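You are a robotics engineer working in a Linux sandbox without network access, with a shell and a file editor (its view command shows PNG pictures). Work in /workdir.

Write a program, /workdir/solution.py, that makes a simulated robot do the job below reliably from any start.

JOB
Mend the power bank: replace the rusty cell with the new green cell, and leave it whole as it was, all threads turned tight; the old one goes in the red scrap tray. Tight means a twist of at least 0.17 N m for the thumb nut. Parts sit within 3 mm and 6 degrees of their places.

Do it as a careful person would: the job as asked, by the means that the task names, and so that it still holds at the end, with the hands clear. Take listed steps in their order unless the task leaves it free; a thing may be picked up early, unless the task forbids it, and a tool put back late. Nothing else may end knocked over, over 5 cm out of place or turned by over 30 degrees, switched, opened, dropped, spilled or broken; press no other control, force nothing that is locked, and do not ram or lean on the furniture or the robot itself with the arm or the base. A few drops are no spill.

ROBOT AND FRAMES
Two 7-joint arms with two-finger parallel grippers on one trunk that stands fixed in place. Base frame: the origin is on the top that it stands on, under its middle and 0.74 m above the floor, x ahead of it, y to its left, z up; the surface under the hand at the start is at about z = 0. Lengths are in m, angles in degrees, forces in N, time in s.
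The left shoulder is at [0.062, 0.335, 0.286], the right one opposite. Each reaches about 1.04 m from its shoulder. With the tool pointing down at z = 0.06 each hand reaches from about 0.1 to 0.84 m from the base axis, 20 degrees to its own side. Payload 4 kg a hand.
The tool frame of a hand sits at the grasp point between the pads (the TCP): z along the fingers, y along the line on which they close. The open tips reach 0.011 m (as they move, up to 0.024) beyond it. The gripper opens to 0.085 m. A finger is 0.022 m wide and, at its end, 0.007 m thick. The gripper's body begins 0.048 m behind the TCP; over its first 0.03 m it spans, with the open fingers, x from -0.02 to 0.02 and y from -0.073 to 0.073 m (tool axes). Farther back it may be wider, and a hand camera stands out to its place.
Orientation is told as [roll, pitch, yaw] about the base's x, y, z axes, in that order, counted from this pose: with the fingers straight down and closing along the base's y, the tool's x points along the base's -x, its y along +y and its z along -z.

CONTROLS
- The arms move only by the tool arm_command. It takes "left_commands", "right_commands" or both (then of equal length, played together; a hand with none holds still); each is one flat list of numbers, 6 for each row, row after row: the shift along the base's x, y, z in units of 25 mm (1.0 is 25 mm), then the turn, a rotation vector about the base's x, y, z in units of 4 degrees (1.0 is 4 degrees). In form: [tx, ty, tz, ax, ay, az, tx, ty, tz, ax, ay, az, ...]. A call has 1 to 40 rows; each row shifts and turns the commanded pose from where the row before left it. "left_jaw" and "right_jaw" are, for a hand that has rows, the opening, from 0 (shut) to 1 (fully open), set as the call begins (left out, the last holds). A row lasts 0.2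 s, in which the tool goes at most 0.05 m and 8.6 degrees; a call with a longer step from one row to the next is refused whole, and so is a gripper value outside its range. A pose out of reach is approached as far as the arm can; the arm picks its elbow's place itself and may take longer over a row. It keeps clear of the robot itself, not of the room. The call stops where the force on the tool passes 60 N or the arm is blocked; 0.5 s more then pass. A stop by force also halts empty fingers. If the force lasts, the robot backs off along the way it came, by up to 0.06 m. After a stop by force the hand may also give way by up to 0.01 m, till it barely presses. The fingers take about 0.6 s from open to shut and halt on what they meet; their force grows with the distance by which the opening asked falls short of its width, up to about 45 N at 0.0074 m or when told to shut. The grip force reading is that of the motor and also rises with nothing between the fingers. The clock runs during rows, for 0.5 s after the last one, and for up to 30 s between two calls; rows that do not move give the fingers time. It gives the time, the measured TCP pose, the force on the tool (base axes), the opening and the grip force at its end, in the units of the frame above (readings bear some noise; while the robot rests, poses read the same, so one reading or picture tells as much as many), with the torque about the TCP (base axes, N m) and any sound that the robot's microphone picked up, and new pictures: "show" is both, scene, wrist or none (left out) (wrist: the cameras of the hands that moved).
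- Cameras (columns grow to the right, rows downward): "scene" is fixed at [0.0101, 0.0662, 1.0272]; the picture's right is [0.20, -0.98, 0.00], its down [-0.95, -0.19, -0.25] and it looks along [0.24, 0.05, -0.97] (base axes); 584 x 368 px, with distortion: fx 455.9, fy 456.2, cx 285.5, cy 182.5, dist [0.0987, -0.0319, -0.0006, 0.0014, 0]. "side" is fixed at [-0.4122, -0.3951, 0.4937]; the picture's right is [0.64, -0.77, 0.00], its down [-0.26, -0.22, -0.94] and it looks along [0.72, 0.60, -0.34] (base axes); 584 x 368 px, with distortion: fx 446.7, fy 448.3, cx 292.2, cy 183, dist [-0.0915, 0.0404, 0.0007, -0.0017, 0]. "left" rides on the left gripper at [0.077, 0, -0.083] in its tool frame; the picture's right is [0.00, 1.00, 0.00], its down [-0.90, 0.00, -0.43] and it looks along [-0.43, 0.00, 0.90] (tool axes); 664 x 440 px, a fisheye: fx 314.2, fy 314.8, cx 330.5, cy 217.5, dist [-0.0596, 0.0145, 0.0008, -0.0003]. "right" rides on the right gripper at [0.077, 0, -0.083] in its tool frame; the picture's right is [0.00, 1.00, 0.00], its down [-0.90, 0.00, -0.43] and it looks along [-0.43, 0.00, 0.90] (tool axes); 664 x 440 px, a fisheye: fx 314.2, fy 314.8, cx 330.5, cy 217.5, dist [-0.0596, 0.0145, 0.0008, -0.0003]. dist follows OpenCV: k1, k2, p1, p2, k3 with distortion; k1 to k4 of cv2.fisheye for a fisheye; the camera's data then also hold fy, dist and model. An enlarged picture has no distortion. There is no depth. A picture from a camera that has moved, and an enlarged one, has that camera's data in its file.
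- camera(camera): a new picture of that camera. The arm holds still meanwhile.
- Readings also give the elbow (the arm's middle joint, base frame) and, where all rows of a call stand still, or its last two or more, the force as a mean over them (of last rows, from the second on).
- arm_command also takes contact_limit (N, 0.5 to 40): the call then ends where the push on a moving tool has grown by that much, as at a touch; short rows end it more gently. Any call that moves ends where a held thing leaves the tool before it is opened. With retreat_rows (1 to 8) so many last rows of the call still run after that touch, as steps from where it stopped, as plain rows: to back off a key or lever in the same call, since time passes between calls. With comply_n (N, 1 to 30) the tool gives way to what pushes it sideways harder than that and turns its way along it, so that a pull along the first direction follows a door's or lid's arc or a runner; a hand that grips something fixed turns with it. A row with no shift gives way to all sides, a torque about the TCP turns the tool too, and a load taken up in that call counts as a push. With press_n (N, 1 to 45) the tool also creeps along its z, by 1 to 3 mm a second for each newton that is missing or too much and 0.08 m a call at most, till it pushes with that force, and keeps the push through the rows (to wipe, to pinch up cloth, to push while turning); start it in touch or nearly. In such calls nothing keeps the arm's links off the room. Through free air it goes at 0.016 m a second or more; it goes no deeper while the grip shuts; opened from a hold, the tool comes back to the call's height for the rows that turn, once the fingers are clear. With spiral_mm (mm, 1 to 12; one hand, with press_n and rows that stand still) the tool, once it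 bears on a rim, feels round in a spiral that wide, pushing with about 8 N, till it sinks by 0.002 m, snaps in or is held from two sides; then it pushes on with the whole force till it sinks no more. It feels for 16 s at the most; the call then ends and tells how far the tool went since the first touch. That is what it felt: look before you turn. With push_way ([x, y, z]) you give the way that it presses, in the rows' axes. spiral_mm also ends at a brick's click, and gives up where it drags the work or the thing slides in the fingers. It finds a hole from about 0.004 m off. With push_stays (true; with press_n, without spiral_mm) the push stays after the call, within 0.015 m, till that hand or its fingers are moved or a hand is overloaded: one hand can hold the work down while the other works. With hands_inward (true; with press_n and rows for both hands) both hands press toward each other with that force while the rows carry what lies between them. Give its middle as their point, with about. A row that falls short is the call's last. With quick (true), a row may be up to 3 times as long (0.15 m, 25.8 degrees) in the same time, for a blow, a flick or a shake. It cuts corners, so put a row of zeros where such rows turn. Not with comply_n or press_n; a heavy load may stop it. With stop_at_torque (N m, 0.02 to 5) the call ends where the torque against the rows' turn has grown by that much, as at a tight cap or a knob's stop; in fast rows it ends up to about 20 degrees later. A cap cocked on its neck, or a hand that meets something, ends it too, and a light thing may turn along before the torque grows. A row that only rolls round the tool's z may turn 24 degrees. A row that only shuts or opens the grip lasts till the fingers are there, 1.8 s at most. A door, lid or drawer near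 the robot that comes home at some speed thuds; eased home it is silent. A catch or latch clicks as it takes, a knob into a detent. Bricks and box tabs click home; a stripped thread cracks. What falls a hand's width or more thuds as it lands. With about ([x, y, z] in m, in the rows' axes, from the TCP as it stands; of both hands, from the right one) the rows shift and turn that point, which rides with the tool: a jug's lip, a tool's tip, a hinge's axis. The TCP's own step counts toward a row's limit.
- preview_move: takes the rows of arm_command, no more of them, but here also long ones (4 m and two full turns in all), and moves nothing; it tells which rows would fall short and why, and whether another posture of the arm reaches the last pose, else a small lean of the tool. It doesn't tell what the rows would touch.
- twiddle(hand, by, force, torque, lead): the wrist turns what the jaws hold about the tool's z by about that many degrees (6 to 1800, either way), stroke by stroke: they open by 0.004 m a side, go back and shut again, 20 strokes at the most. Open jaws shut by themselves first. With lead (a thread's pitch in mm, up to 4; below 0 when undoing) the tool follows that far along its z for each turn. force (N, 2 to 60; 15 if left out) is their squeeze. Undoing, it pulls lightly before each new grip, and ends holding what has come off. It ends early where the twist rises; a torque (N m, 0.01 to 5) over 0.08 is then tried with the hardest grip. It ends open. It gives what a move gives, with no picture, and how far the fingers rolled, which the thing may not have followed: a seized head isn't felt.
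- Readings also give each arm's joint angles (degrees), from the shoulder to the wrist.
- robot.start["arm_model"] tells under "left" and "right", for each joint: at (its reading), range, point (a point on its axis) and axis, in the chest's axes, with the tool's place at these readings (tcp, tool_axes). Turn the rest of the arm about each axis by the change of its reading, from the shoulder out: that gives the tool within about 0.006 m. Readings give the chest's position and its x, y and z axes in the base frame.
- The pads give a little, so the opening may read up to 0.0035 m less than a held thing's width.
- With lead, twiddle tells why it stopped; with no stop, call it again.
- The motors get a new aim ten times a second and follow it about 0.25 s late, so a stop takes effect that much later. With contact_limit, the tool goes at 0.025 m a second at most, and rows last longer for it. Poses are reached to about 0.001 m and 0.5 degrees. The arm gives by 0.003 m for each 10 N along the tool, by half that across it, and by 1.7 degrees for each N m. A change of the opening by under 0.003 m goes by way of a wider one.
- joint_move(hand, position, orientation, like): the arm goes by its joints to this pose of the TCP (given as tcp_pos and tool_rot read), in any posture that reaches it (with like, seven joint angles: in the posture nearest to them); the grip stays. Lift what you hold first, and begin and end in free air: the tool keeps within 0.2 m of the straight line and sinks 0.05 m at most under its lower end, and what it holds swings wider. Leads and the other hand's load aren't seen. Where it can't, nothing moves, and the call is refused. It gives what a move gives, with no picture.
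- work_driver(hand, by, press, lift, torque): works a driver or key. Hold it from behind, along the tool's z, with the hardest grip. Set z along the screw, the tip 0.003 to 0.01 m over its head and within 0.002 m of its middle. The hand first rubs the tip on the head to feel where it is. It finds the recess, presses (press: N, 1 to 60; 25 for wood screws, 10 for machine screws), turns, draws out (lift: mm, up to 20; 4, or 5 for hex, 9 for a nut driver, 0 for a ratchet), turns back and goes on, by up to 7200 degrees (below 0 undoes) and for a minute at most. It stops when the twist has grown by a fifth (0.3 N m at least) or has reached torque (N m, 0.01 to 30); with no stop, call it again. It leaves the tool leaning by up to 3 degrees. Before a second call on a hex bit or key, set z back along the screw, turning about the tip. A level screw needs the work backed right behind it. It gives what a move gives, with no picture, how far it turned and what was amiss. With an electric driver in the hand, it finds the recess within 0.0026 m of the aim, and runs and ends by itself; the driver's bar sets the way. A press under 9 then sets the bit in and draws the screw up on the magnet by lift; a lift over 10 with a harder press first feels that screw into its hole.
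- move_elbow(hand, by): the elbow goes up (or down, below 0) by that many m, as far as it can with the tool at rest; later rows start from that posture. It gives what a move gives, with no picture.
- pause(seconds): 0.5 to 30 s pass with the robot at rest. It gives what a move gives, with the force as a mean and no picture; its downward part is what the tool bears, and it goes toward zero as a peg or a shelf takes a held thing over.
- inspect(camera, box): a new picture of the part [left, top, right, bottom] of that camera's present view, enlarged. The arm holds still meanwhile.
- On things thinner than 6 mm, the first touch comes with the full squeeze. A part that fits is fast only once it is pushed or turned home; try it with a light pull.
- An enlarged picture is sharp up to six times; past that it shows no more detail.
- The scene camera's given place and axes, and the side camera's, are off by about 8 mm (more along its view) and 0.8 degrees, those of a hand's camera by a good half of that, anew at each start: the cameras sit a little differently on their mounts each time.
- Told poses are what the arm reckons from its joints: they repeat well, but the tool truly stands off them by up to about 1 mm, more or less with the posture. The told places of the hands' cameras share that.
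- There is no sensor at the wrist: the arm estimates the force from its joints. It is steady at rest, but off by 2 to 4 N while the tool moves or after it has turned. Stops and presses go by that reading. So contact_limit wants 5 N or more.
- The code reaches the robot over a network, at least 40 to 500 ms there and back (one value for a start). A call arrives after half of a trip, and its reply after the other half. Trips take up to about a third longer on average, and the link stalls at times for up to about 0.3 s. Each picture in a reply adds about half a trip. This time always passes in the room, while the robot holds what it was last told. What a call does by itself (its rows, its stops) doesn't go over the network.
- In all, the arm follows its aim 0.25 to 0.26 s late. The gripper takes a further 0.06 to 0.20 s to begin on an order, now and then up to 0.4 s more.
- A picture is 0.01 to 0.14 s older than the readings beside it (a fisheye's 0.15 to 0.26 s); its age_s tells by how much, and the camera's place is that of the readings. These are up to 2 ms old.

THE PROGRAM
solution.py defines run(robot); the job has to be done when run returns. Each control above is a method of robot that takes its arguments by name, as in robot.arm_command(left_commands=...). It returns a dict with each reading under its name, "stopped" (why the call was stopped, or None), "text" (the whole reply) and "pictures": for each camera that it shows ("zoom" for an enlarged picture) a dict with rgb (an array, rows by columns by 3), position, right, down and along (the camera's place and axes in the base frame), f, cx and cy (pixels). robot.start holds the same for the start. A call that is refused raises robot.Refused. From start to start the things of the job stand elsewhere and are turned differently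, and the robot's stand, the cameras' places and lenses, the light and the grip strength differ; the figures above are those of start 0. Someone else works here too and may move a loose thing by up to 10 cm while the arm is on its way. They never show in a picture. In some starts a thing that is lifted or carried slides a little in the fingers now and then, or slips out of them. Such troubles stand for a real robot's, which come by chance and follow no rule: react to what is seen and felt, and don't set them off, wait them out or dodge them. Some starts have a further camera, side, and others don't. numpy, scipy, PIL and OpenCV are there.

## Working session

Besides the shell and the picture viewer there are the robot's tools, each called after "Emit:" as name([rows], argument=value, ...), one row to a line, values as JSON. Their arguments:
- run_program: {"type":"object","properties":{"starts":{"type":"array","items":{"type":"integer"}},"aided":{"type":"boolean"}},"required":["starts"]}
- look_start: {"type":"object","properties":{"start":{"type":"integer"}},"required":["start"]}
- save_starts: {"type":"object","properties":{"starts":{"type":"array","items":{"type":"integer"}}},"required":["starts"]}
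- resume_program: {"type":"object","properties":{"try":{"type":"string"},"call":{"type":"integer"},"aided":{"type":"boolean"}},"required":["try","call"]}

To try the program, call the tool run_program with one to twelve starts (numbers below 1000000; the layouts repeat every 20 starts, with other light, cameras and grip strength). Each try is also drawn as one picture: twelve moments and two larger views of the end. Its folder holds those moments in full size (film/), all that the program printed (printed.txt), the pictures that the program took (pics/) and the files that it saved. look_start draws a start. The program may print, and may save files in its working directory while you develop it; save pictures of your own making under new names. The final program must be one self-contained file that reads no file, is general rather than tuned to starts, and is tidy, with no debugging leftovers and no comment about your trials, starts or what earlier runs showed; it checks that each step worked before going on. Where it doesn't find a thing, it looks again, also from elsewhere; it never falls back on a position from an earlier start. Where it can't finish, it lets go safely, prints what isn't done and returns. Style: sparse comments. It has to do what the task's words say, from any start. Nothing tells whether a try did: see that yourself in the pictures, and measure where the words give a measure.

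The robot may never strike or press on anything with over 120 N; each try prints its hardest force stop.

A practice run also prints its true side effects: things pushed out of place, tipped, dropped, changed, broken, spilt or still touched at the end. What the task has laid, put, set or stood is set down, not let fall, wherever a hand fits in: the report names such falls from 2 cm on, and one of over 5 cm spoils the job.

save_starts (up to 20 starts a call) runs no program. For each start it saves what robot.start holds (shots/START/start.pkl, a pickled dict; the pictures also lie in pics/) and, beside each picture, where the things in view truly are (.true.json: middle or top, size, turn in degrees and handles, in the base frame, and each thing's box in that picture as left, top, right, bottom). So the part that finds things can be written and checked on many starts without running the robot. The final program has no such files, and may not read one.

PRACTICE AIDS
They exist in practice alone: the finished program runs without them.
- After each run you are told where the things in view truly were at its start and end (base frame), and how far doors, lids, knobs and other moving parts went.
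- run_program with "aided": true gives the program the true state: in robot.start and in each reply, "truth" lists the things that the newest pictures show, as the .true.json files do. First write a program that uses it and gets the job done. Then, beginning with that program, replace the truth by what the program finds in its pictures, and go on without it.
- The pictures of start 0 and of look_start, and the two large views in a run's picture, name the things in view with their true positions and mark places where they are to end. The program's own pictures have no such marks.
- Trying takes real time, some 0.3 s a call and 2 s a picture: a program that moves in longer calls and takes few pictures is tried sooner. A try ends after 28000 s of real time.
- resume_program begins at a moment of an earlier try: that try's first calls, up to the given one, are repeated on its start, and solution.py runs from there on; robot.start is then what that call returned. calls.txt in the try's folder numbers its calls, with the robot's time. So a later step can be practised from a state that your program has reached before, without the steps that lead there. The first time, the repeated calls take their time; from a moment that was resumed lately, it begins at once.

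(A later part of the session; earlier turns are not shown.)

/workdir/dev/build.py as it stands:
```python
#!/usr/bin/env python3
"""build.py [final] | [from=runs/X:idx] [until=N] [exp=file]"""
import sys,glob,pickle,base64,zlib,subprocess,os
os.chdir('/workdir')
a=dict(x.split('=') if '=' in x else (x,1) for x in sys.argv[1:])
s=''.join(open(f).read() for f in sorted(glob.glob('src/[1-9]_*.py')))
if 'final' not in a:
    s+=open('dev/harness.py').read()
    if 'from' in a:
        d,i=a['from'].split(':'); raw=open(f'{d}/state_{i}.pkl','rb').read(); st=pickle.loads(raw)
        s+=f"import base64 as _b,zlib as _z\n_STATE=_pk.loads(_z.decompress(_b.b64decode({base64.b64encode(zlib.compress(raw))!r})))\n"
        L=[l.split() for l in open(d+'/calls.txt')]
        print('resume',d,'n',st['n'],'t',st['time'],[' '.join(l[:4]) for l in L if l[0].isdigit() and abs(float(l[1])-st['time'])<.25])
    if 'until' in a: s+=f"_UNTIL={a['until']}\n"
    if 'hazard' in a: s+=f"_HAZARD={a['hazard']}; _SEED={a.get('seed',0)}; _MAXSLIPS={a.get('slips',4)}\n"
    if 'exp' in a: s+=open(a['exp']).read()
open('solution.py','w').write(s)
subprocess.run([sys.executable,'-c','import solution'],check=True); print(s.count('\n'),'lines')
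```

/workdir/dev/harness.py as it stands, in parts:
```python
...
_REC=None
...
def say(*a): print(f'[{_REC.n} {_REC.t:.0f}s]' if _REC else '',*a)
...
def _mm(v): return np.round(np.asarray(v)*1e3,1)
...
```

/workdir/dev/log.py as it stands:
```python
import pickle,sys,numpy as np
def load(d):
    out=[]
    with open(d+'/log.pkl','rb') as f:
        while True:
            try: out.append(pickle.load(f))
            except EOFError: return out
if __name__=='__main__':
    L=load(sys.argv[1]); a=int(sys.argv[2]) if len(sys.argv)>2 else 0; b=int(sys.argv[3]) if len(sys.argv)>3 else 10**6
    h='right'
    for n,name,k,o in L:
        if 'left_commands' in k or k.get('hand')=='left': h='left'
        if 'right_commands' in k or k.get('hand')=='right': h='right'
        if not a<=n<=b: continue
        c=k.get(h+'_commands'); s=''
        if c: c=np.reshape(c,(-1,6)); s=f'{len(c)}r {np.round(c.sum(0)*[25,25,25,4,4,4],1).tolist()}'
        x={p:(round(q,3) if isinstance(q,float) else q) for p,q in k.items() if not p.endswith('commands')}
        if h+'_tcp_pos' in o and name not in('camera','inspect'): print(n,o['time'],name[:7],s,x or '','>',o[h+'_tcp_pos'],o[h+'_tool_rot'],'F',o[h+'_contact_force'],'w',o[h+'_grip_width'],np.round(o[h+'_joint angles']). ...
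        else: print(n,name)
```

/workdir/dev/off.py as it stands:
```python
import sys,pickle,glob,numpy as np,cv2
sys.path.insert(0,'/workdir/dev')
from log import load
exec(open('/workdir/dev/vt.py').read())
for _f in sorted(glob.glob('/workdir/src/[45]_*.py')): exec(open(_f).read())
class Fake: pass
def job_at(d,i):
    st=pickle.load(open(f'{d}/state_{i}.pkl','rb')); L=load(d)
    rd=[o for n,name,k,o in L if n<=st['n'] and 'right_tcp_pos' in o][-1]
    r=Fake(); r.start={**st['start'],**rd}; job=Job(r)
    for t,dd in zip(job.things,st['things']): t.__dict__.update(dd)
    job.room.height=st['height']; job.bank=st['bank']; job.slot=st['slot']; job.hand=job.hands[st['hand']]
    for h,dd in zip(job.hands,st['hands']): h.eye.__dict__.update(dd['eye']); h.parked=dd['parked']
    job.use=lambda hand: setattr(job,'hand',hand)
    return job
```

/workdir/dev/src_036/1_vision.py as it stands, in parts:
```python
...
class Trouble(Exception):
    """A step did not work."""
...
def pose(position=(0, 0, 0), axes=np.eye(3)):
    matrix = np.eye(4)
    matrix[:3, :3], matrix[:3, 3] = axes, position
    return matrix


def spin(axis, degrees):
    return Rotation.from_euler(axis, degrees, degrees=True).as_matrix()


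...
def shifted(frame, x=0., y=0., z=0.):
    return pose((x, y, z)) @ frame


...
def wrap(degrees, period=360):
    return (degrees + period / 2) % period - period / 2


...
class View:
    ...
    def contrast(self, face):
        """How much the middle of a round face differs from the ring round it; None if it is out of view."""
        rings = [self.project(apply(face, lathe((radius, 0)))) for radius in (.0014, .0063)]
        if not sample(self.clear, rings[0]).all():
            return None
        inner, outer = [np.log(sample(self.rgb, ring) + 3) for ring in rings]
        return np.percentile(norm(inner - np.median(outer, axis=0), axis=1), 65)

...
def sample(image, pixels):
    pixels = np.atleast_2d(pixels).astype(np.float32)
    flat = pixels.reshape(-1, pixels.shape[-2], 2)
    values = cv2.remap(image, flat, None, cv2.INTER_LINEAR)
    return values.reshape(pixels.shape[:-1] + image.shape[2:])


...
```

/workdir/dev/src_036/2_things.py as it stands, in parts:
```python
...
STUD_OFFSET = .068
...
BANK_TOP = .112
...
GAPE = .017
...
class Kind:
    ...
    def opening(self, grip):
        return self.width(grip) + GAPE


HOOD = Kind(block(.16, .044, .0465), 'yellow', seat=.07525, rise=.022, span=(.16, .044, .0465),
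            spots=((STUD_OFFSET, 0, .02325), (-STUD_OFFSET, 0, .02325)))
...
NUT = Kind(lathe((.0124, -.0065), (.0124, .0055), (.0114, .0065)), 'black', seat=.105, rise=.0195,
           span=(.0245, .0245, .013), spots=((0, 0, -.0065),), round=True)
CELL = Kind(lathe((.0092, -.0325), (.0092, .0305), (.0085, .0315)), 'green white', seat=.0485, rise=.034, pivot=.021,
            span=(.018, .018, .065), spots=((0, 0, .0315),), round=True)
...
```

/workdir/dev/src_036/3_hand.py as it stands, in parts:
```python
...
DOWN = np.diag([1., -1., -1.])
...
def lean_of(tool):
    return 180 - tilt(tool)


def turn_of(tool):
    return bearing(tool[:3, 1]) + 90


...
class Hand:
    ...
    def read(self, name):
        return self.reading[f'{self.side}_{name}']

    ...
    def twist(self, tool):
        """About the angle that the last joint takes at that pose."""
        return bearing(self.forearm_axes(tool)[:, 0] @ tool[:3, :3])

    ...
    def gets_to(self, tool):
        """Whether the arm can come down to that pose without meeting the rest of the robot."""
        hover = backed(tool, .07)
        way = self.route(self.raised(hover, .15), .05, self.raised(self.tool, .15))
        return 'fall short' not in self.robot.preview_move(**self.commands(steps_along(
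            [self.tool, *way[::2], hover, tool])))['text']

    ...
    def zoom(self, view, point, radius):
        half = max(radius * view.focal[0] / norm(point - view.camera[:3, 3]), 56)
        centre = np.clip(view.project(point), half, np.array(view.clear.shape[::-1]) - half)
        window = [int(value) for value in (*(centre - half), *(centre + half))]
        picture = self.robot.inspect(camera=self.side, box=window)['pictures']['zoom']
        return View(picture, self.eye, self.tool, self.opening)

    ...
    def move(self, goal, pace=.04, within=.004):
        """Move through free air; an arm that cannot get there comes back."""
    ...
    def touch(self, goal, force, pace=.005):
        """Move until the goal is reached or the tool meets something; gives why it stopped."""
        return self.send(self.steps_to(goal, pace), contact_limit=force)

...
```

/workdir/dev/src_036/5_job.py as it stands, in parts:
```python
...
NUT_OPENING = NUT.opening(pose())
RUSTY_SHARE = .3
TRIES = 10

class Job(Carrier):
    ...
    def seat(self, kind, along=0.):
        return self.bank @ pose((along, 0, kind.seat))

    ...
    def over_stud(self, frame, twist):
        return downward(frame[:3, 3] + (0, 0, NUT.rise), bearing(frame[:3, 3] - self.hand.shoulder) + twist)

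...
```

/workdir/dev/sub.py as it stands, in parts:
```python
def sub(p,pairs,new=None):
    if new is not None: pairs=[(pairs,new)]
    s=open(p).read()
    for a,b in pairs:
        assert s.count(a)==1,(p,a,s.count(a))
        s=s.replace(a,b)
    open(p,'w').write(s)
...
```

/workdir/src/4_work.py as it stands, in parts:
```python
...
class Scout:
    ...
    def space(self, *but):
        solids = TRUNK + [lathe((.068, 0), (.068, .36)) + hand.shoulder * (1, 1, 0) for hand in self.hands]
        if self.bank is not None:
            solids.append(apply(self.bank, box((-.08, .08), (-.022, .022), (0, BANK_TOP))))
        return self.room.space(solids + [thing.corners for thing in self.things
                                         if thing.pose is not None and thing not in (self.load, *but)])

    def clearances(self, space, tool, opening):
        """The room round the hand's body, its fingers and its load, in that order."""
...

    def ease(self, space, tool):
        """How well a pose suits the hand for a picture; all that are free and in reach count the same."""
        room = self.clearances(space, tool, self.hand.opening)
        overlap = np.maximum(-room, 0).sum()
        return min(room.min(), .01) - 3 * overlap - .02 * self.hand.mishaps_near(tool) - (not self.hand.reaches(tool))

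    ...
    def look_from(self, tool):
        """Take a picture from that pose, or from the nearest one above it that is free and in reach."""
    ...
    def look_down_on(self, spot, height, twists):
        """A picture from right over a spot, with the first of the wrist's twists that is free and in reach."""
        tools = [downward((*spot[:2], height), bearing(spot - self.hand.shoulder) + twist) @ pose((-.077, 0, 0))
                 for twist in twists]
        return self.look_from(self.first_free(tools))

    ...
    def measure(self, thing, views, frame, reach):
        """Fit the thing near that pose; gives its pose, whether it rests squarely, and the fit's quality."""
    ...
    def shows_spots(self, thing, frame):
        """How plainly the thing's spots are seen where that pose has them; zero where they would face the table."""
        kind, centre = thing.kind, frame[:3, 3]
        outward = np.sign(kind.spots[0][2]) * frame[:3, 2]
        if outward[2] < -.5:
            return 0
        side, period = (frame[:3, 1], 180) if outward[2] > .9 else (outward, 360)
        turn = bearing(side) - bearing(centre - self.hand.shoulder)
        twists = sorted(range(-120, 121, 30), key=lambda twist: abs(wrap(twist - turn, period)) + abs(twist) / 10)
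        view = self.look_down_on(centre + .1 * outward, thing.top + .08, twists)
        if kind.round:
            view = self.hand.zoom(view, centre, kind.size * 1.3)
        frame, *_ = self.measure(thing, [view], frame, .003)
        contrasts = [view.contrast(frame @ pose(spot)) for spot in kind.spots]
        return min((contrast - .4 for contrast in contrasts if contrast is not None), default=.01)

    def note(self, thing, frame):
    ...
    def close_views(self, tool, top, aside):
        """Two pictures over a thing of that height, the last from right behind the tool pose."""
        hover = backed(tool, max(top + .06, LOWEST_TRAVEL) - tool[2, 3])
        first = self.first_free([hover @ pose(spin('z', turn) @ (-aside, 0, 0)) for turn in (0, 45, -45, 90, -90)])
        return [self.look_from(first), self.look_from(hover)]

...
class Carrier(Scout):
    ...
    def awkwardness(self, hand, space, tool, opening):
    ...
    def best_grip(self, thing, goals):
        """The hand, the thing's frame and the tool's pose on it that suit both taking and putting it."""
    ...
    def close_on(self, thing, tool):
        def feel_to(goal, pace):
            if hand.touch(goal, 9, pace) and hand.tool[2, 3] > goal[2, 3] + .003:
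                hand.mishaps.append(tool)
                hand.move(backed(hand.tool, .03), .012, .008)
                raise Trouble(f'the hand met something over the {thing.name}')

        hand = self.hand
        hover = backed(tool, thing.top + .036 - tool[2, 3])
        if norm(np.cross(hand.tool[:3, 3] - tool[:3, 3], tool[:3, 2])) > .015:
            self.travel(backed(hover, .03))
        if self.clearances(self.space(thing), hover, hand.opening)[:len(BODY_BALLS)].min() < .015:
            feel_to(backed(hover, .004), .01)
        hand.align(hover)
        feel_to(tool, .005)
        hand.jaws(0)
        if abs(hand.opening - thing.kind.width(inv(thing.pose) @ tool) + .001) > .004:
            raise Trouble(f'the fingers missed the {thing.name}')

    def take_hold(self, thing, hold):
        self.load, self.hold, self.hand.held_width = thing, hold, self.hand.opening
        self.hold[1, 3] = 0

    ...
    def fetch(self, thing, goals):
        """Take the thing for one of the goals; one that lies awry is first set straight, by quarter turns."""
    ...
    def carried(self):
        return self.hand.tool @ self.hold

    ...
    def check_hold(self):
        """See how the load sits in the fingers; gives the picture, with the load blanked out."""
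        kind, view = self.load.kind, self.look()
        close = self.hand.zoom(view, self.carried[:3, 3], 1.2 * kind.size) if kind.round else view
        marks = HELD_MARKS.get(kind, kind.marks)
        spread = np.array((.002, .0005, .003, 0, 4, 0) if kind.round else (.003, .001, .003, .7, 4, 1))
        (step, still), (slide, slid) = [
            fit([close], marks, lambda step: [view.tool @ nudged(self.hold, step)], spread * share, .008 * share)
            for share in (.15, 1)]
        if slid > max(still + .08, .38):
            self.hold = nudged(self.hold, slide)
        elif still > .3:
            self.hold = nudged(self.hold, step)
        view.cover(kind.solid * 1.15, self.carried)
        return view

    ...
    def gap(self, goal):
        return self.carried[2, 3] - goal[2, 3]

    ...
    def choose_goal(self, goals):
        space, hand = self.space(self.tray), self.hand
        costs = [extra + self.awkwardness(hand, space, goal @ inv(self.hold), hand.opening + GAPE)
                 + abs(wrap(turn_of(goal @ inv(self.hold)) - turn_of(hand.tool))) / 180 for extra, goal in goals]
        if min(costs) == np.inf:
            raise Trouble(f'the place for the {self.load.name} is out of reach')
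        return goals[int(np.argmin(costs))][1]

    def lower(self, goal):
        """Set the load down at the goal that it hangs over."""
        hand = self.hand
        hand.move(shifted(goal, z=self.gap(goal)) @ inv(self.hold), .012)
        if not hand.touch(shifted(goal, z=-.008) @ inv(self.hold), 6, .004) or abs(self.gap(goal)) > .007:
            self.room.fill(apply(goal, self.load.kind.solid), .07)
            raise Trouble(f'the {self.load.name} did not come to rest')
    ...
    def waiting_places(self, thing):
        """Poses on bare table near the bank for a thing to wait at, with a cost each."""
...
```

```bash
cd /workdir && python3 - <<'E'
import sys; sys.path.insert(0,'dev')
from sub import sub
sub('src/1_vision.py',"np.log(sample(self.rgb, ring) + 3)","np.log(sample(self.rgb, ring) + 20)")
sub('src/4_work.py',[("""        if kind.round:
            view = self.hand.zoom(view, centre, kind.size * 1.3)
        frame, *_ = self.measure(thing, [view], frame, .003)
        contrasts = [view.contrast(frame @ pose(spot)) for spot in kind.spots]
        return min((contrast - .4 for contrast in contrasts if contrast is not None), default=.01)
""","""        frame, *_ = self.measure(thing, [self.close_up(view, kind, centre)], frame, .003)
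        faces = [frame @ pose(spot) for spot in kind.spots]
        contrasts = [self.hand.zoom(view, face[:3, 3], .01).contrast(face) for face in faces]
        return max((contrast - .35 for contrast in contrasts if contrast is not None), default=.01)
"""),
("""    def ease(self, space, tool):
""","""    def close_up(self, view, kind, centre):
        \"\"\"The view, enlarged if the thing is a small one.\"\"\"
        return self.hand.zoom(view, centre, 1.25 * kind.size) if kind.round else view

    def ease(self, space, tool):
"""),
("""        close = self.hand.zoom(view, self.carried[:3, 3], 1.2 * kind.size) if kind.round else view
""","""        close = self.close_up(view, kind, self.carried[:3, 3])
"""),
("""        space, hand = self.space(self.tray), self.hand
        costs = [extra + self.awkwardness(hand, space, goal @ inv(self.hold), hand.opening + GAPE)
                 + abs(wrap(turn_of(goal @ inv(self.hold)) - turn_of(hand.tool))) / 180 for extra, goal in goals]
        if min(costs) == np.inf:
            raise Trouble(f'the place for the {self.load.name} is out of reach')
        return goals[int(np.argmin(costs))][1]
""","""        space, hand = self.space(self.tray), self.hand
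        tools = [goal @ inv(self.hold) for _, goal in goals]
        for _ in range(5):
            costs = [extra + self.awkwardness(hand, space, tool, hand.opening + GAPE)
                     + abs(wrap(turn_of(tool) - turn_of(hand.tool))) / 180 for (extra, _), tool in zip(goals, tools)]
            if min(costs) == np.inf:
                raise Trouble(f'the place for the {self.load.name} is out of reach')
            tool = tools[np.argmin(costs)]
            if lean_of(tool) < 20 or hand.gets_to(tool):
                break
            hand.mishaps.append(tool)
        return tool @ self.hold
"""),
("""        hand = self.hand
        hand.move(shifted(goal, z=self.gap(goal)) @ inv(self.hold), .012)
        if not hand.touch(shifted(goal, z=-.008) @ inv(self.hold), 6, .004) or abs(self.gap(goal)) > .007:
""","""        hand, slack = self.hand, .006 + self.load.kind.size / 10
        hand.move(shifted(goal, z=self.gap(goal)) @ inv(self.hold), .012)
        if not hand.touch(shifted(goal, z=-.008) @ inv(self.hold), 6, .004) or not -.007 < self.gap(goal) < slack:
""")])
sub('src/5_job.py',"TRIES = 10","TRIES = 15")
E
ls dev/exp; tail -n 20 dev/exp/$(ls -t dev/exp | head -1); grep -nE " (367|368|934)\.[0-9] s" runs/037_start138/calls.txt runs/037_start132/calls.txt; python3 dev/log.py runs/037_start138 164 167 | cut -c1-200
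```

```text
cell.py
hold.py
hood.py
hood2.py
nut102.py
pv.py
top.py
def _EXPERIMENT(job,steps):
    _REC.n=360
    job.nuts[0].pose=pose((.2914,.0368,.0121),spin('z',101)@LYING)
    return steps
runs/037_start138/calls.txt:165:165 368.0 s arm_command
runs/037_start138/calls.txt:546:546 934.3 s arm_command
runs/037_start132/calls.txt:157:157 368.3 s arm_command
runs/037_start132/calls.txt:158:158 368.4 s camera
runs/037_start132/calls.txt:518:518 934.3 s arm_command
164 364.7 arm_com 17r [0.0, 0.0, 72.2, 0.0, 0.0, 0.0] {'contact_limit': 20} > [0.2284, -0.041, 0.1696] [-0.3, -0.1, -89.7] F [0.2, 0.8, -3.2] w 0.0439 [90, 16, 37, 119, -13, 49, 46] 
165 368.0 arm_com 16r [-68.1, 211.2, -4.6, 0.0, 0.1, -30.3]  > [0.1801, 0.1345, 0.1661] [-0.1, -0.3, -114.7] F [0.9, -2.2, -0.2] w 0.0 [100, 35, 39, 93, -24, 62, 11] stopped in row 13 (right hand): th
166 369.3 arm_com 2r [0.0, 0.0, 0.0, 0.0, 0.0, 0.0] {'right_jaw': 0.424} > [0.181, 0.1343, 0.1659] [-0.1, -0.3, -114.7] F [-0.2, -1.7, -1.4] w 0.036 [100, 35, 39, 93, -24, 62, 12] 
167 370.7 arm_com 2r [0.0, 0.0, 0.0, 0.0, 0.0, 0.0] {'right_jaw': 1.0} > [0.181, 0.1343, 0.1658] [-0.1, -0.3, -114.7] F [-0.9, -1.7, -1.0] w 0.0852 [100, 35, 39, 93, -24, 62, 12] 
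```

```bash
cd /workdir && cat > dev/exp/e138.py <<'E'
def _EXPERIMENT(job,steps):
    _REC.n=165
    job.load=job.hood; job.hold=inv(pose((0,0,HOOD.rise),DOWN))
    return [('recover',job.recover)]
E
cat > dev/exp/e131.py <<'E'
def _EXPERIMENT(job,steps):
    _REC.n=344
    job.load=job.nuts[0]; job.hold=inv(pose((0,0,NUT.rise),DOWN))
    return [('recover',job.recover),('take',lambda: job.fetch(job.nuts[0],[(0,job.seat(NUT,STUD_OFFSET))]))]
E
cat > dev/exp/e132.py <<'E'
def _EXPERIMENT(job,steps):
    _REC.n=518
    nut=job.nuts[0]; nut.pose=pose((.3407,.2303,.0426),spin('z',149.3)@spin('y',90))
    if nut.pose[0,2]<0: say('axis',nut.pose[:3,2])
    job.take_hold(nut,inv(job.hand.tool)@nut.pose); say('hold',_mm(job.hold[:3,3]))
    return [('aside',job.set_aside)]
E
grep -nE " 789\.9 s" runs/037_start131/calls.txt; python3 dev/build.py from=runs/037_start138:3 exp=dev/exp/e138.py
```

```text
344:344 789.9 s arm_command
resume runs/037_start138 n 150 t 343.8 ['150 343.8 s arm_command', '151 344.0 s preview_move']
1747 lines
```

Emit:
resume_program(try="037_start138", call=165, aided=true)

```text
start 138: the program ran to its end; ended at 423 s after 30 calls; force stops 0; side effects: none; picture: runs/038_start138/film.png
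truly, at the start (base frame, m): green cell middle [0.268, 0.32, 0.033], turned -52.0 degrees; yellow hood middle [0.228, -0.04, 0.075], turned -90.0 degrees; thumb nut middle [0.228, 0.028, 0.105], turned -90.0 degrees; thumb nut middle [0.228, -0.108, 0.105], turned -90.0 degrees; scrap top [0.318, -0.29, 0.004], turned -90.0 degrees; leaflet middle [0.521, -0.123, 0.133], turned -88.0 degrees; red scrap tray middle [0.318, -0.29, 0.012], turned -90.0 degrees; ring binder middle [0.588, -0.59, 0.159], turned -90.0 degrees; power bank middle [0.212, -0.04, 0.056], turned -90.0 degrees
truly, at the end (base frame, m): green cell middle [0.268, 0.32, 0.033], turned -52.0 degrees; blue contact board middle [0.228, -0.041, 0.087], turned -90.0 degrees; yellow hood middle [0.177, 0.097, 0.022], turned -130.0 degrees; thumb nut middle [0.34, 0.01, 0.007], turned -137.0 degrees; thumb nut middle [0.3, 0.091, 0.007], turned 30.0 degrees; scrap top [0.318, -0.29, 0.004], turned -90.0 degrees; power bank middle [0.212, -0.041, 0.056], turned -90.0 degrees; leaflet middle [0.521, -0.123, 0.133], turned -88.0 degrees
```

```bash
cd /workdir && cut -c1-160 $(ls -dt runs/*_start138 | head -1)/out.txt; python3 dev/build.py from=runs/037_start131:10 exp=dev/exp/e131.py
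```

```text
 start: stopped in row 13 (right hand): the held thing left the tool; the commanded pose is now the measured one 
[165 368s] !! TROUBLE; recover
[177 388s]    contrast 0.01
[178 388s]    contrast 0.01
[178 388s]    spots [0. 0. 1.] -0.34 [0.69]
[183 397s]    contrast 0.24
[184 397s]    contrast 0.15
[184 397s]    spots [ 0.77 -0.64  0.  ] -0.11 [0.96]
[184 397s]    spots [ 0. -0. -1.] 0 [0.96]
[187 404s]    contrast 0.27
[188 404s]    contrast 0.59
[188 404s]    spots [-0.77  0.64 -0.  ] 0.24 [0.98]
[188 404s]    search hood [178.   97.4  22.2] 50 tilt 90 err [1.  0.4 0.2] yaw -0.0 Ttilt 90
[194 420s]    otherwise False
[195 423s] end; real 102
resume runs/037_start131 n 326 t 754.8 ['325 754.8 s arm_command']
1747 lines
```

```bash
cd /workdir && cat > /tmp/t4.py <<'E'
exec(open('/workdir/dev/off.py').read())
np.set_printoptions(precision=3,suppress=True,linewidth=220)
def rig(job):
    got=[]
    job.travel=lambda g: got.append(g); job.look=lambda: None
    return got
job=job_at('runs/037_start131',10); got=rig(job)
job.hand.reading=dict(job.hand.reading,right_grip_width=.085)
nut=job.nuts[0]; nut.pose=pose((.4394,.088,.0067))
job.look_down_on(nut.pose[:3,3],nut.top+.08,[30,-150,0,60,-30,90,-60,-90,120,-120])
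print('131:',got[0][:3,3],turn_of(got[0]),job.clearances(job.space(),got[0],.085).min())
# ordinary views: how far the chosen pose is from the asked one
for d in sorted(glob.glob('runs/037_start*')+glob.glob('runs/030_start*')):
    out=[]
    for i in (1,2,3,4,5,7,8,9,10,11):
        try: job=job_at(d,i)
        except FileNotFoundError: continue
        h=job.hand; asked=[]; got=rig(job); lf=job.look_from
        job.look_from=lambda t:(asked.append(t),lf(t))[1]
        def op(w): h.reading=dict(h.reading,**{h.side+'_grip_width':w})
        if i in(1,2):
            n=job.nuts[i-1]; op(NUT_OPENING); job.close_views(job.over_stud(n.pose,-110),n.top,.055)
        elif i==5:
            op(.06); ends=[job.seat(CELL)@pose((0,0,CELL.rise),spin('z',t)@DOWN) for t in(0,180)]
            job.close_views(min(ends,key=lambda t:abs(h.twist(t))),BANK_TOP-.01,.05)
        else:
            t={3:job.hood,4:job.board,7:job.cell,8:job.board,9:job.hood,10:job.nuts[0],11:job.nuts[1]}[i]
            b=job.best_grip(t,job.waiting_places(t)[:40] if i<5 else [(0,job.seat(t.kind))] if i in(8,9) else [(0,job.seat(t.kind)@pose(axes=spin('z',a))) for a in(0,180)])
            if not b: continue
            job.hand=h=b[0]; op(t.kind.opening(b[2])); job.close_views(b[1]@b[2],t.top,.055 if t.kind.round else .025)
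            if i>=10:
                job.load=t; job.hold=inv(b[2]); op(.0245); seat=job.seat(NUT,(1 if i==10 else -1)*STUD_OFFSET)
                goal=job.over_stud(seat,110)@pose((0,0,NUT.rise),DOWN)
                for back in .03,0: job.look_from(shifted(goal,z=.04)@inv(job.hold)@pose((-back,0,0)))
        dz=[int(1e3*norm((g-a)[:3,3])) for g,a in zip(got,asked)]
        if max(dz)>0: out.append((i,dz))
    print(d[5:],out)
E
time python3 /tmp/t4.py
```

```text
131: [0.456 0.163 0.093] 257.74456688546155 0.026909157116934437
030_start100 []
030_start101 []
030_start102 []
030_start103 [(11, [10, 0, 0, 0])]
030_start104 [(10, [10, 0, 0, 0]), (11, [10, 0, 0, 0])]
030_start105 []
030_start106 []
030_start107 [(7, [10, 0])]
030_start108 [(10, [10, 0, 0, 0])]
030_start109 [(7, [11, 0])]
030_start110 []
030_start111 []
037_start130 []
037_start131 []
037_start132 []
037_start133 [(11, [10, 0, 0, 0])]
037_start134 []
037_start138 []
037_start142 [(11, [10, 0, 0, 0])]
037_start202 [(10, [10, 0, 0, 0]), (11, [10, 0, 0, 0])]
037_start203 []
037_start209 [(7, [11, 0])]
real	2m6.691s
user	2m1.046s
sys	0m2.981s
```

```bash
cd /workdir && awk 'length>120 {print FILENAME":"FNR}' src/*.py; cp -r src dev/src_039; python3 dev/build.py hazard=28 slips=3 seed=11
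```

```text
1742 lines
```

Emit:
run_program(starts=[140,141,145,147,149,151,152,155,156,157,159], aided=true)

```text
start 140: the program ran to its end; ended at 1030 s after 519 calls; force stops 0; side effects: none; picture: runs/039_start140/film.png
truly, at the start (base frame, m): green cell middle [0.159, 0.293, 0.033], turned -106.0 degrees; yellow hood middle [0.228, 0.06, 0.075], turned -90.0 degrees; thumb nut middle [0.228, 0.128, 0.105], turned -90.0 degrees; thumb nut middle [0.228, -0.008, 0.105], turned -90.0 degrees; scrap top [0.368, 0.116, 0.004], turned -95.0 degrees; leaflet middle [0.583, -0.055, 0.133], turned -99.0 degrees; magnifying glass middle [0.618, 0.48, 0.009], turned -65.0 degrees; red scrap tray middle [0.368, 0.116, 0.012], turned -95.0 degrees; power bank middle [0.212, 0.06, 0.056], turned -90.0 degrees; white key middle [0.309, 0.608, 0.007], turned -73.0 degrees; orange key middle [0.248, 0.607, 0.007], turned -85.0 degrees
truly, at the end (base frame, m): green cell middle [0.228, 0.06, 0.049], turned -1.0 degrees; blue contact board middle [0.228, 0.06, 0.087], turned -90.0 degrees; yellow hood middle [0.228, 0.06, 0.075], turned -90.0 degrees; thumb nut middle [0.227, 0.127, 0.105], turned -87.0 degrees; thumb nut middle [0.228, -0.009, 0.105], turned -86.0 degrees; rusty cell middle [0.368, 0.116, 0.037], turned -95.0 degrees; scrap top [0.368, 0.116, 0.004], turned -95.0 degrees; power bank middle [0.212, 0.059, 0.056], turned -90.0 degrees; red scrap tray middle [0.368, 0.116, 0.012], turned -95.0 degrees; leaflet middle [0.583, -0.055, 0.133], turned -99.0 degrees
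Trying to lift off the hood: the hood does not come away: the held thing left the tool
Trying to lift off the hood: the load slipped out of the fingers
Trying to put the rusty cell in the tray: the load slipped out of the fingers

start 141: the program ran to its end; ended at 1085 s after 524 calls; force stops 0; side effects: none; picture: runs/039_start141/film.png
truly, at the start (base frame, m): green cell middle [0.381, 0.078, 0.033], turned 70.0 degrees; yellow hood middle [0.228, -0.09, 0.075], turned -90.0 degrees; thumb nut middle [0.228, -0.022, 0.105], turned -90.0 degrees; thumb nut middle [0.228, -0.158, 0.105], turned -90.0 degrees; scrap top [0.314, -0.195, 0.004], turned 93.0 degrees; ring binder middle [0.588, -0.64, 0.159], turned -90.0 degrees; leaflet middle [0.578, -0.111, 0.133], turned -98.0 degrees; power bank middle [0.212, -0.09, 0.056], turned -90.0 degrees
truly, at the end (base frame, m): green cell middle [0.227, -0.09, 0.049], turned 97.0 degrees; blue contact board middle [0.228, -0.09, 0.087], turned -89.0 degrees; yellow hood middle [0.228, -0.09, 0.075], turned -90.0 degrees; thumb nut middle [0.227, -0.022, 0.105], turned 125.0 degrees; thumb nut middle [0.228, -0.158, 0.105], turned 107.0 degrees; rusty cell middle [0.316, -0.197, 0.037], turned -177.0 degrees; scrap top [0.314, -0.195, 0.004], turned 93.0 degrees; power bank middle [0.212, -0.09, 0.056], turned -90.0 degrees; red scrap tray middle [0.314, -0.195, 0.012], turned 93.0 degrees; leaflet middle [0.578, -0.111, 0.133], turned -98.0 degrees
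Trying to put in the new cell: the load slipped out of the fingers
Trying to put back the hood: the load slipped out of the fingers

start 145: the program ran to its end; ended at 1231 s after 605 calls; force stops 0; side effects: none; picture: runs/039_start145/film.png
truly, at the start (base frame, m): green cell middle [0.247, 0.187, 0.033], turned 111.0 degrees; yellow hood middle [0.228, 0.06, 0.075], turned -90.0 degrees; thumb nut middle [0.228, 0.128, 0.105], turned -90.0 degrees; thumb nut middle [0.228, -0.008, 0.105], turned -90.0 degrees; scrap top [0.318, -0.19, 0.004], turned -90.0 degrees; red scrap tray middle [0.318, -0.19, 0.012], turned -90.0 degrees; leaflet middle [0.511, 0.132, 0.133], turned -92.0 degrees; magnifying glass middle [0.618, 0.48, 0.009], turned -65.0 degrees; ring binder middle [0.588, -0.49, 0.159], turned -90.0 degrees; power bank middle [0.212, 0.06, 0.056], turned -90.0 degrees; white key middle [0.309, 0.608, 0.007], turned -73.0 degrees; orange key middle [0.248, 0.607, 0.007], turned -85.0 degrees
truly, at the end (base frame, m): green cell middle [0.228, 0.06, 0.049], turned 126.0 degrees; blue contact board middle [0.228, 0.06, 0.087], turned -89.0 degrees; yellow hood middle [0.228, 0.06, 0.075], turned -90.0 degrees; thumb nut middle [0.227, 0.128, 0.105], turned -41.0 degrees; thumb nut middle [0.228, -0.008, 0.105], turned 155.0 degrees; rusty cell middle [0.318, -0.192, 0.037], turned -120.0 degrees; scrap top [0.318, -0.19, 0.004], turned -90.0 degrees; power bank middle [0.212, 0.06, 0.056], turned -90.0 degrees; red scrap tray middle [0.318, -0.19, 0.012], turned -90.0 degrees; leaflet middle [0.511, 0.132, 0.133], turned -92.0 degrees
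Trying to lift off the hood: the load slipped out of the fingers
Trying to lift off the hood: the hood does not come away: the held thing left the tool
Trying to lift off the hood: the load slipped out of the fingers

start 147: the program ran to its end; ended at 750 s after 353 calls; force stops 0; side effects: pb tub was pushed out of place; picture: runs/039_start147/film.png
truly, at the start (base frame, m): green cell middle [0.285, -0.165, 0.033], turned 62.0 degrees; yellow hood middle [0.228, -0.04, 0.075], turned -90.0 degrees; thumb nut middle [0.228, 0.028, 0.105], turned -90.0 degrees; thumb nut middle [0.228, -0.108, 0.105], turned -90.0 degrees; scrap top [0.318, -0.29, 0.004], turned -90.0 degrees; leaflet middle [0.52, -0.117, 0.133], turned -96.0 degrees; red scrap tray middle [0.318, -0.29, 0.012], turned -90.0 degrees; ring binder middle [0.588, -0.59, 0.159], turned -90.0 degrees; power bank middle [0.212, -0.04, 0.056], turned -90.0 degrees
truly, at the end (base frame, m): green cell middle [0.239, -0.009, 0.052], turned -4.0 degrees; green cell middle [0.262, -0.012, 0.052], turned -4.0 degrees; green cell middle [0.285, -0.165, 0.033], turned 62.0 degrees; green cell middle [0.306, -0.017, 0.051], turned -6.0 degrees; green cell middle [0.329, -0.02, 0.051], turned -4.0 degrees; blue contact board middle [0.218, 0.089, 0.006], turned 14.0 degrees; yellow hood middle [0.418, 0.191, 0.023], turned -120.0 degrees; thumb nut middle [0.32, 0.003, 0.012], turned 177.0 degrees; thumb nut middle [0.32, -0.071, 0.007], turned 23.0 degrees; rusty cell middle [0.284, -0.014, 0.051], turned -7.0 degrees; scrap top [0.318, -0.29, 0.004], turned -90.0 degrees; power bank middle [0.282, -0.029, 0.061], turned -7.0 degrees; leaflet middle [0.52, -0.117, 0.133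], turned -96.0 degrees; red scrap tray middle [0.318, -0.29, 0.012], turned -90.0 degrees
Trying to take off the second nut: the load slipped out of the fingers
Trying to lift off the hood: the hood does not come away: the held thing left the tool
Trying to lift off the contact board: the load slipped out of the fingers
Trying to find the rusty cell: the cells are not to be seen
Trying to find the rusty cell: the cells are not to be seen
Trying to find the rusty cell: the cells are not to be seen
Trying to find the rusty cell: the cells are not to be seen
Trying to find the rusty cell: the cells are not to be seen
Trying to find the rusty cell: the cells are not to be seen
Trying to find the rusty cell: the cells are not to be seen
Trying to find the rusty cell: the cells are not to be seen
Trying to find the rusty cell: the cells are not to be seen
Trying to find the rusty cell: the cells are not to be seen
Trying to find the rusty cell: the cells are not to be seen
Trying to find the rusty cell: the cells are not to be seen
Trying to find the rusty cell: the cells are not to be seen
Trying to find the rusty cell: the cells are not to be seen
Trying to find the rusty cell: the cells are not to be seen
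Not done: find the rusty cell, put the rusty cell in the tray, put in the new cell, put back the contact board, put back the hood,

start 149: the program ran to its end; ended at 1532 s after 619 calls; force stops 0; side effects: none; picture: runs/039_start149/film.png
truly, at the start (base frame, m): green cell middle [0.3, 0.011, 0.033], turned 159.0 degrees; yellow hood middle [0.228, -0.09, 0.075], turned -90.0 degrees; thumb nut middle [0.228, -0.022, 0.105], turned -90.0 degrees; thumb nut middle [0.228, -0.158, 0.105], turned -90.0 degrees; scrap top [0.223, -0.255, 0.004], turned -175.0 degrees; leaflet middle [0.524, -0.123, 0.133], turned -73.0 degrees; ring binder middle [0.588, -0.64, 0.159], turned -90.0 degrees; power bank middle [0.212, -0.09, 0.056], turned -90.0 degrees; red scrap tray middle [0.223, -0.255, 0.012], turned -175.0 degrees
truly, at the end (base frame, m): green cell middle [0.228, -0.091, 0.049], turned -157.0 degrees; blue contact board middle [0.228, -0.09, 0.087], turned -90.0 degrees; yellow hood middle [0.228, -0.091, 0.075], turned -90.0 degrees; thumb nut middle [0.227, -0.022, 0.105], turned 8.0 degrees; thumb nut middle [0.228, -0.158, 0.105], turned -34.0 degrees; rusty cell middle [0.254, -0.269, 0.037], turned -145.0 degrees; scrap top [0.223, -0.255, 0.004], turned -175.0 degrees; power bank middle [0.212, -0.09, 0.056], turned -90.0 degrees; red scrap tray middle [0.223, -0.255, 0.012], turned -175.0 degrees; leaflet middle [0.524, -0.123, 0.133], turned -73.0 degrees
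Trying to take off the second nut: the load slipped out of the fingers
Trying to lift off the hood: the load slipped out of the fingers

start 151: the program ran to its end; ended at 1007 s after 514 calls; force stops 0; side effects: none; picture: runs/039_start151/film.png
truly, at the start (base frame, m): green cell middle [0.197, 0.141, 0.033], turned 24.0 degrees; yellow hood middle [0.228, -0.04, 0.075], turned -90.0 degrees; thumb nut middle [0.228, 0.028, 0.105], turned -90.0 degrees; thumb nut middle [0.228, -0.108, 0.105], turned -90.0 degrees; scrap top [0.318, -0.29, 0.004], turned -90.0 degrees; ring binder middle [0.588, -0.59, 0.159], turned -90.0 degrees; leaflet middle [0.534, -0.154, 0.133], turned -76.0 degrees; power bank middle [0.212, -0.04, 0.056], turned -90.0 degrees; red scrap tray middle [0.318, -0.29, 0.012], turned -90.0 degrees
truly, at the end (base frame, m): green cell middle [0.227, -0.04, 0.049], turned 39.0 degrees; blue contact board middle [0.228, -0.04, 0.087], turned -90.0 degrees; yellow hood middle [0.228, -0.04, 0.075], turned -90.0 degrees; thumb nut middle [0.227, 0.028, 0.105], turned 146.0 degrees; thumb nut middle [0.228, -0.108, 0.105], turned 139.0 degrees; rusty cell middle [0.335, -0.292, 0.037], turned -150.0 degrees; scrap top [0.318, -0.29, 0.004], turned -90.0 degrees; power bank middle [0.212, -0.04, 0.056], turned -90.0 degrees; red scrap tray middle [0.318, -0.29, 0.012], turned -90.0 degrees; leaflet middle [0.534, -0.154, 0.133], turned -76.0 degrees
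Trying to put back the hood: the load slipped out of the fingers

start 152: the program ran to its end; ended at 1254 s after 565 calls; force stops 0; side effects: pb worn was dropped, not set down; picture: runs/039_start152/film.png
truly, at the start (base frame, m): green cell middle [0.35, 0.151, 0.033], turned -163.0 degrees; yellow hood middle [0.204, 0.093, 0.075], turned -135.0 degrees; thumb nut middle [0.252, 0.141, 0.105], turned -135.0 degrees; thumb nut middle [0.156, 0.045, 0.105], turned -135.0 degrees; scrap top [0.091, -0.147, 0.004], turned -135.0 degrees; leaflet middle [0.427, -0.016, 0.133], turned -132.0 degrees; white key middle [0.564, 0.509, 0.007], turned -122.0 degrees; orange key middle [0.605, 0.466, 0.007], turned -130.0 degrees; white key middle [0.649, 0.424, 0.007], turned -118.0 degrees; power bank middle [0.192, 0.105, 0.056], turned -135.0 degrees
truly, at the end (base frame, m): green cell middle [0.204, 0.093, 0.049], turned 174.0 degrees; blue contact board middle [0.204, 0.094, 0.087], turned -134.0 degrees; yellow hood middle [0.204, 0.094, 0.075], turned -135.0 degrees; thumb nut middle [0.251, 0.142, 0.105], turned -86.0 degrees; thumb nut middle [0.156, 0.045, 0.105], turned 48.0 degrees; rusty cell middle [0.089, -0.144, 0.013], turned 135.0 degrees; scrap top [0.091, -0.147, 0.004], turned -135.0 degrees; power bank middle [0.192, 0.104, 0.056], turned -135.0 degrees; red scrap tray middle [0.091, -0.147, 0.012], turned -135.0 degrees; leaflet middle [0.427, -0.016, 0.133], turned -132.0 degrees
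Trying to lift off the contact board: the load slipped out of the fingers
Trying to put the rusty cell in the tray: the load slipped out of the fingers
Trying to put in the new cell: the load slipped out of the fingers
Trying to put back the hood: the load slipped out of the fingers

start 155: the program ran to its end; ended at 1487 s after 633 calls; force stops 0; side effects: none; picture: runs/039_start155/film.png
truly, at the start (base frame, m): green cell middle [0.416, -0.131, 0.033], turned 174.0 degrees; yellow hood middle [0.228, -0.04, 0.075], turned -90.0 degrees; thumb nut middle [0.228, 0.028, 0.105], turned -90.0 degrees; thumb nut middle [0.228, -0.108, 0.105], turned -90.0 degrees; scrap top [0.318, -0.29, 0.004], turned -90.0 degrees; ring binder middle [0.588, -0.59, 0.159], turned -90.0 degrees; leaflet middle [0.549, 0.009, 0.133], turned -89.0 degrees; red scrap tray middle [0.318, -0.29, 0.012], turned -90.0 degrees; power bank middle [0.212, -0.04, 0.056], turned -90.0 degrees
truly, at the end (base frame, m): green cell middle [0.228, -0.04, 0.049], turned 132.0 degrees; blue contact board middle [0.228, -0.04, 0.087], turned -90.0 degrees; yellow hood middle [0.228, -0.039, 0.075], turned -89.0 degrees; thumb nut middle [0.228, 0.028, 0.105], turned -60.0 degrees; thumb nut middle [0.228, -0.108, 0.105], turned -73.0 degrees; rusty cell middle [0.336, -0.291, 0.037], turned -150.0 degrees; scrap top [0.318, -0.29, 0.004], turned -90.0 degrees; power bank middle [0.212, -0.04, 0.056], turned -90.0 degrees; red scrap tray middle [0.318, -0.29, 0.012], turned -90.0 degrees; leaflet middle [0.549, 0.009, 0.133], turned -89.0 degrees
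Trying to take off the second nut: the load slipped out of the fingers
Trying to take off the second nut: the second thumb nut does not come off
Trying to put in the new cell: the load slipped out of the fingers

start 156: the program ran to its end; ended at 994 s after 650 calls; force stops 0; side effects: none; picture: runs/039_start156/film.png
truly, at the start (base frame, m): green cell middle [0.242, 0.277, 0.033], turned -106.0 degrees; yellow hood middle [0.228, 0.06, 0.075], turned -90.0 degrees; thumb nut middle [0.228, 0.128, 0.105], turned -90.0 degrees; thumb nut middle [0.228, -0.008, 0.105], turned -90.0 degrees; scrap top [0.318, -0.19, 0.004], turned -90.0 degrees; leaflet middle [0.533, -0.019, 0.133], turned -83.0 degrees; red scrap tray middle [0.318, -0.19, 0.012], turned -90.0 degrees; magnifying glass middle [0.618, 0.48, 0.009], turned -65.0 degrees; ring binder middle [0.588, -0.49, 0.159], turned -90.0 degrees; power bank middle [0.212, 0.06, 0.056], turned -90.0 degrees
truly, at the end (base frame, m): green cell middle [0.227, 0.105, 0.049], turned -90.0 degrees; green cell middle [0.228, 0.083, 0.049], turned -90.0 degrees; green cell middle [0.227, 0.06, 0.049], turned -90.0 degrees; green cell middle [0.228, 0.038, 0.049], turned -90.0 degrees; green cell middle [0.228, 0.015, 0.049], turned -90.0 degrees; blue contact board middle [0.092, 0.251, 0.006], turned -149.0 degrees; yellow hood middle [0.381, -0.331, 0.023], turned 180.0 degrees; thumb nut middle [0.321, 0.151, 0.007], turned -171.0 degrees; thumb nut middle [0.321, -0.01, 0.007], turned -45.0 degrees; rusty cell middle [0.318, -0.191, 0.013], turned 0.0 degrees; scrap top [0.318, -0.19, 0.004], turned -90.0 degrees; power bank middle [0.212, 0.06, 0.056], turned -90.0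 degrees; white key middle [0.189, 0.609, 0.007], turned -77.0 degrees; orange key middle [0.248, 0.607, 0.007], turned -85.0 degrees; white key middle [0.309, 0.608, 0.007], turned -73.0 degrees
 the contact board
Trying to put back the contact board: the right arm fell short
Trying to put back the contact board: the right arm fell short
Trying to put back the contact board: the right arm fell short
Trying to put back the contact board: the load slipped out of the fingers
Trying to put back the contact board: the right arm fell short
Trying to put back the contact board: the right arm fell short
Trying to put back the contact board: the right arm fell short
Trying to put back the contact board: the right arm fell short
Trying to put back the contact board: the right arm fell short
Trying to put back the contact board: the right arm fell short
Trying to put back the contact board: the right arm fell short
Trying to put back the contact board: the right arm fell short
Trying to put back the contact board: the right arm fell short
Trying to put back the contact board: the right arm fell short
Not done: put back the contact board, put back the hood, tighten the first nut, tighten the second nut
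Trying to let go: the right arm fell short
Trying to let go: the right arm fell short
Trying to let go: the right arm fell short
Trying to let go: the right arm fell short
Trying to let go: the right arm fell short
Trying to let go: the right arm fell short
Trying to let go: the right arm fell short
Trying to let go: the right arm fell short
Trying to let go: the right arm fell short
Trying to let go: the right arm fell short
Trying to let go: the right arm fell short
Trying to let go: the right arm fell short
Trying to let go: the right arm fell short
Trying to let go: the right arm fell short
Trying to let go: the right arm fell short
Trying to get the hands clear: the right arm fell short
Trying to get the hands clear: the right arm fell short
Trying to get the hands clear: the right arm fell short
Trying to get the hands clear: the right arm fell short
Trying to get the hands clear: the right arm fell short
Trying to get the hands clear: the right arm fell short
Trying to get the hands clear: the right arm fell short
Trying to get the hands clear: the right arm fell short
Trying to get the hands clear: the right arm fell short
Trying to get the hands clear: the right arm fell short
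Trying to get the hands clear: the right arm fell short
Trying to get the hands clear: the right arm fell short
Trying to get the hands clear: the right arm fell short
Trying to get the hands clear: the right arm fell short
Trying to get the hands clear: the right arm fell short

start 157: the program ran to its end; ended at 1146 s after 543 calls; force stops 0; side effects: pb tub was pushed out of place; picture: runs/039_start157/film.png
truly, at the start (base frame, m): green cell middle [0.091, -0.032, 0.033], turned 177.0 degrees; yellow hood middle [0.228, -0.04, 0.075], turned -90.0 degrees; thumb nut middle [0.228, 0.028, 0.105], turned -90.0 degrees; thumb nut middle [0.228, -0.108, 0.105], turned -90.0 degrees; scrap top [0.269, -0.199, 0.004], turned 13.0 degrees; ring binder middle [0.588, -0.59, 0.159], turned -90.0 degrees; leaflet middle [0.568, -0.169, 0.133], turned -107.0 degrees; power bank middle [0.212, -0.04, 0.056], turned -90.0 degrees
truly, at the end (base frame, m): green cell middle [0.341, -0.024, 0.046], turned 24.0 degrees; yellow hood middle [0.341, -0.024, 0.073], turned -21.0 degrees; thumb nut middle [0.279, 0.0, 0.108], turned -145.0 degrees; thumb nut middle [0.269, 0.045, 0.012], turned -179.0 degrees; rusty cell middle [0.294, -0.18, 0.037], turned -108.0 degrees; scrap top [0.269, -0.199, 0.004], turned 13.0 degrees; power bank middle [0.335, -0.039, 0.054], turned -21.0 degrees; red scrap tray middle [0.269, -0.199, 0.012], turned 13.0 degrees; leaflet middle [0.654, -0.22, 0.133], turned -90.0 degrees
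Trying to lift off the hood: the load slipped out of the fingers
Trying to put back the contact board: the load slipped out of the fingers
Trying to tighten the first nut: the first thumb nut does not come tight
Trying to tighten the first nut: the first thumb nut is not on its stud
Trying to tighten the first nut: the right arm fell short
Trying to tighten the first nut: the right arm fell short
Trying to tighten the first nut: the right arm fell short
Trying to tighten the first nut: the right arm fell short
Trying to tighten the first nut: the right arm fell short
Trying to tighten the first nut: the right arm fell short
Trying to tighten the first nut: the right arm fell short
Trying to tighten the first nut: the right arm fell short
Trying to tighten the first nut: the right arm fell short
Trying to tighten the first nut: the right arm fell short
Trying to tighten the first nut: the right arm fell short
Trying to tighten the first nut: the right arm fell short
Trying to tighten the first nut: the right arm fell short
Not done: tighten the first nut, tighten the second nut
Trying to let go: the right arm fell short
Trying to let go: the right arm fell short
Trying to let go: the right arm fell short
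Trying to let go: the right arm fell short
Trying to let go: the right arm fell short
Trying to let go: the load slipped out of the fingers

start 159: the program ran to its end; ended at 1116 s after 593 calls; force stops 0; side effects: none; picture: runs/039_start159/film.png
truly, at the start (base frame, m): green cell middle [0.341, 0.162, 0.033], turned 123.0 degrees; yellow hood middle [0.228, 0.06, 0.075], turned -90.0 degrees; thumb nut middle [0.228, 0.128, 0.105], turned -90.0 degrees; thumb nut middle [0.228, -0.008, 0.105], turned -90.0 degrees; scrap top [0.318, -0.19, 0.004], turned -90.0 degrees; magnifying glass middle [0.618, 0.48, 0.009], turned -65.0 degrees; leaflet middle [0.558, 0.033, 0.133], turned -90.0 degrees; red scrap tray middle [0.318, -0.19, 0.012], turned -90.0 degrees; ring binder middle [0.588, -0.49, 0.159], turned -90.0 degrees; power bank middle [0.212, 0.06, 0.056], turned -90.0 degrees; white key middle [0.309, 0.608, 0.007], turned -73.0 degrees
truly, at the end (base frame, m): green cell middle [0.227, 0.06, 0.049], turned 163.0 degrees; blue contact board middle [0.227, 0.061, 0.087], turned -90.0 degrees; yellow hood middle [0.228, 0.061, 0.075], turned -90.0 degrees; thumb nut middle [0.227, 0.128, 0.105], turned -71.0 degrees; thumb nut middle [0.228, -0.008, 0.105], turned 33.0 degrees; rusty cell middle [0.319, -0.192, 0.037], turned -133.0 degrees; scrap top [0.318, -0.19, 0.004], turned -90.0 degrees; power bank middle [0.212, 0.06, 0.056], turned -90.0 degrees; red scrap tray middle [0.318, -0.19, 0.012], turned -90.0 degrees; leaflet middle [0.558, 0.033, 0.133], turned -90.0 degrees
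Trying to put in the new cell: the load slipped out of the fingers
Trying to tighten the first nut: the load slipped out of the fingers
Trying to tighten the second nut: the load slipped out of the fingers
Trying to tighten the second nut: the fingers missed the second thumb nut
```

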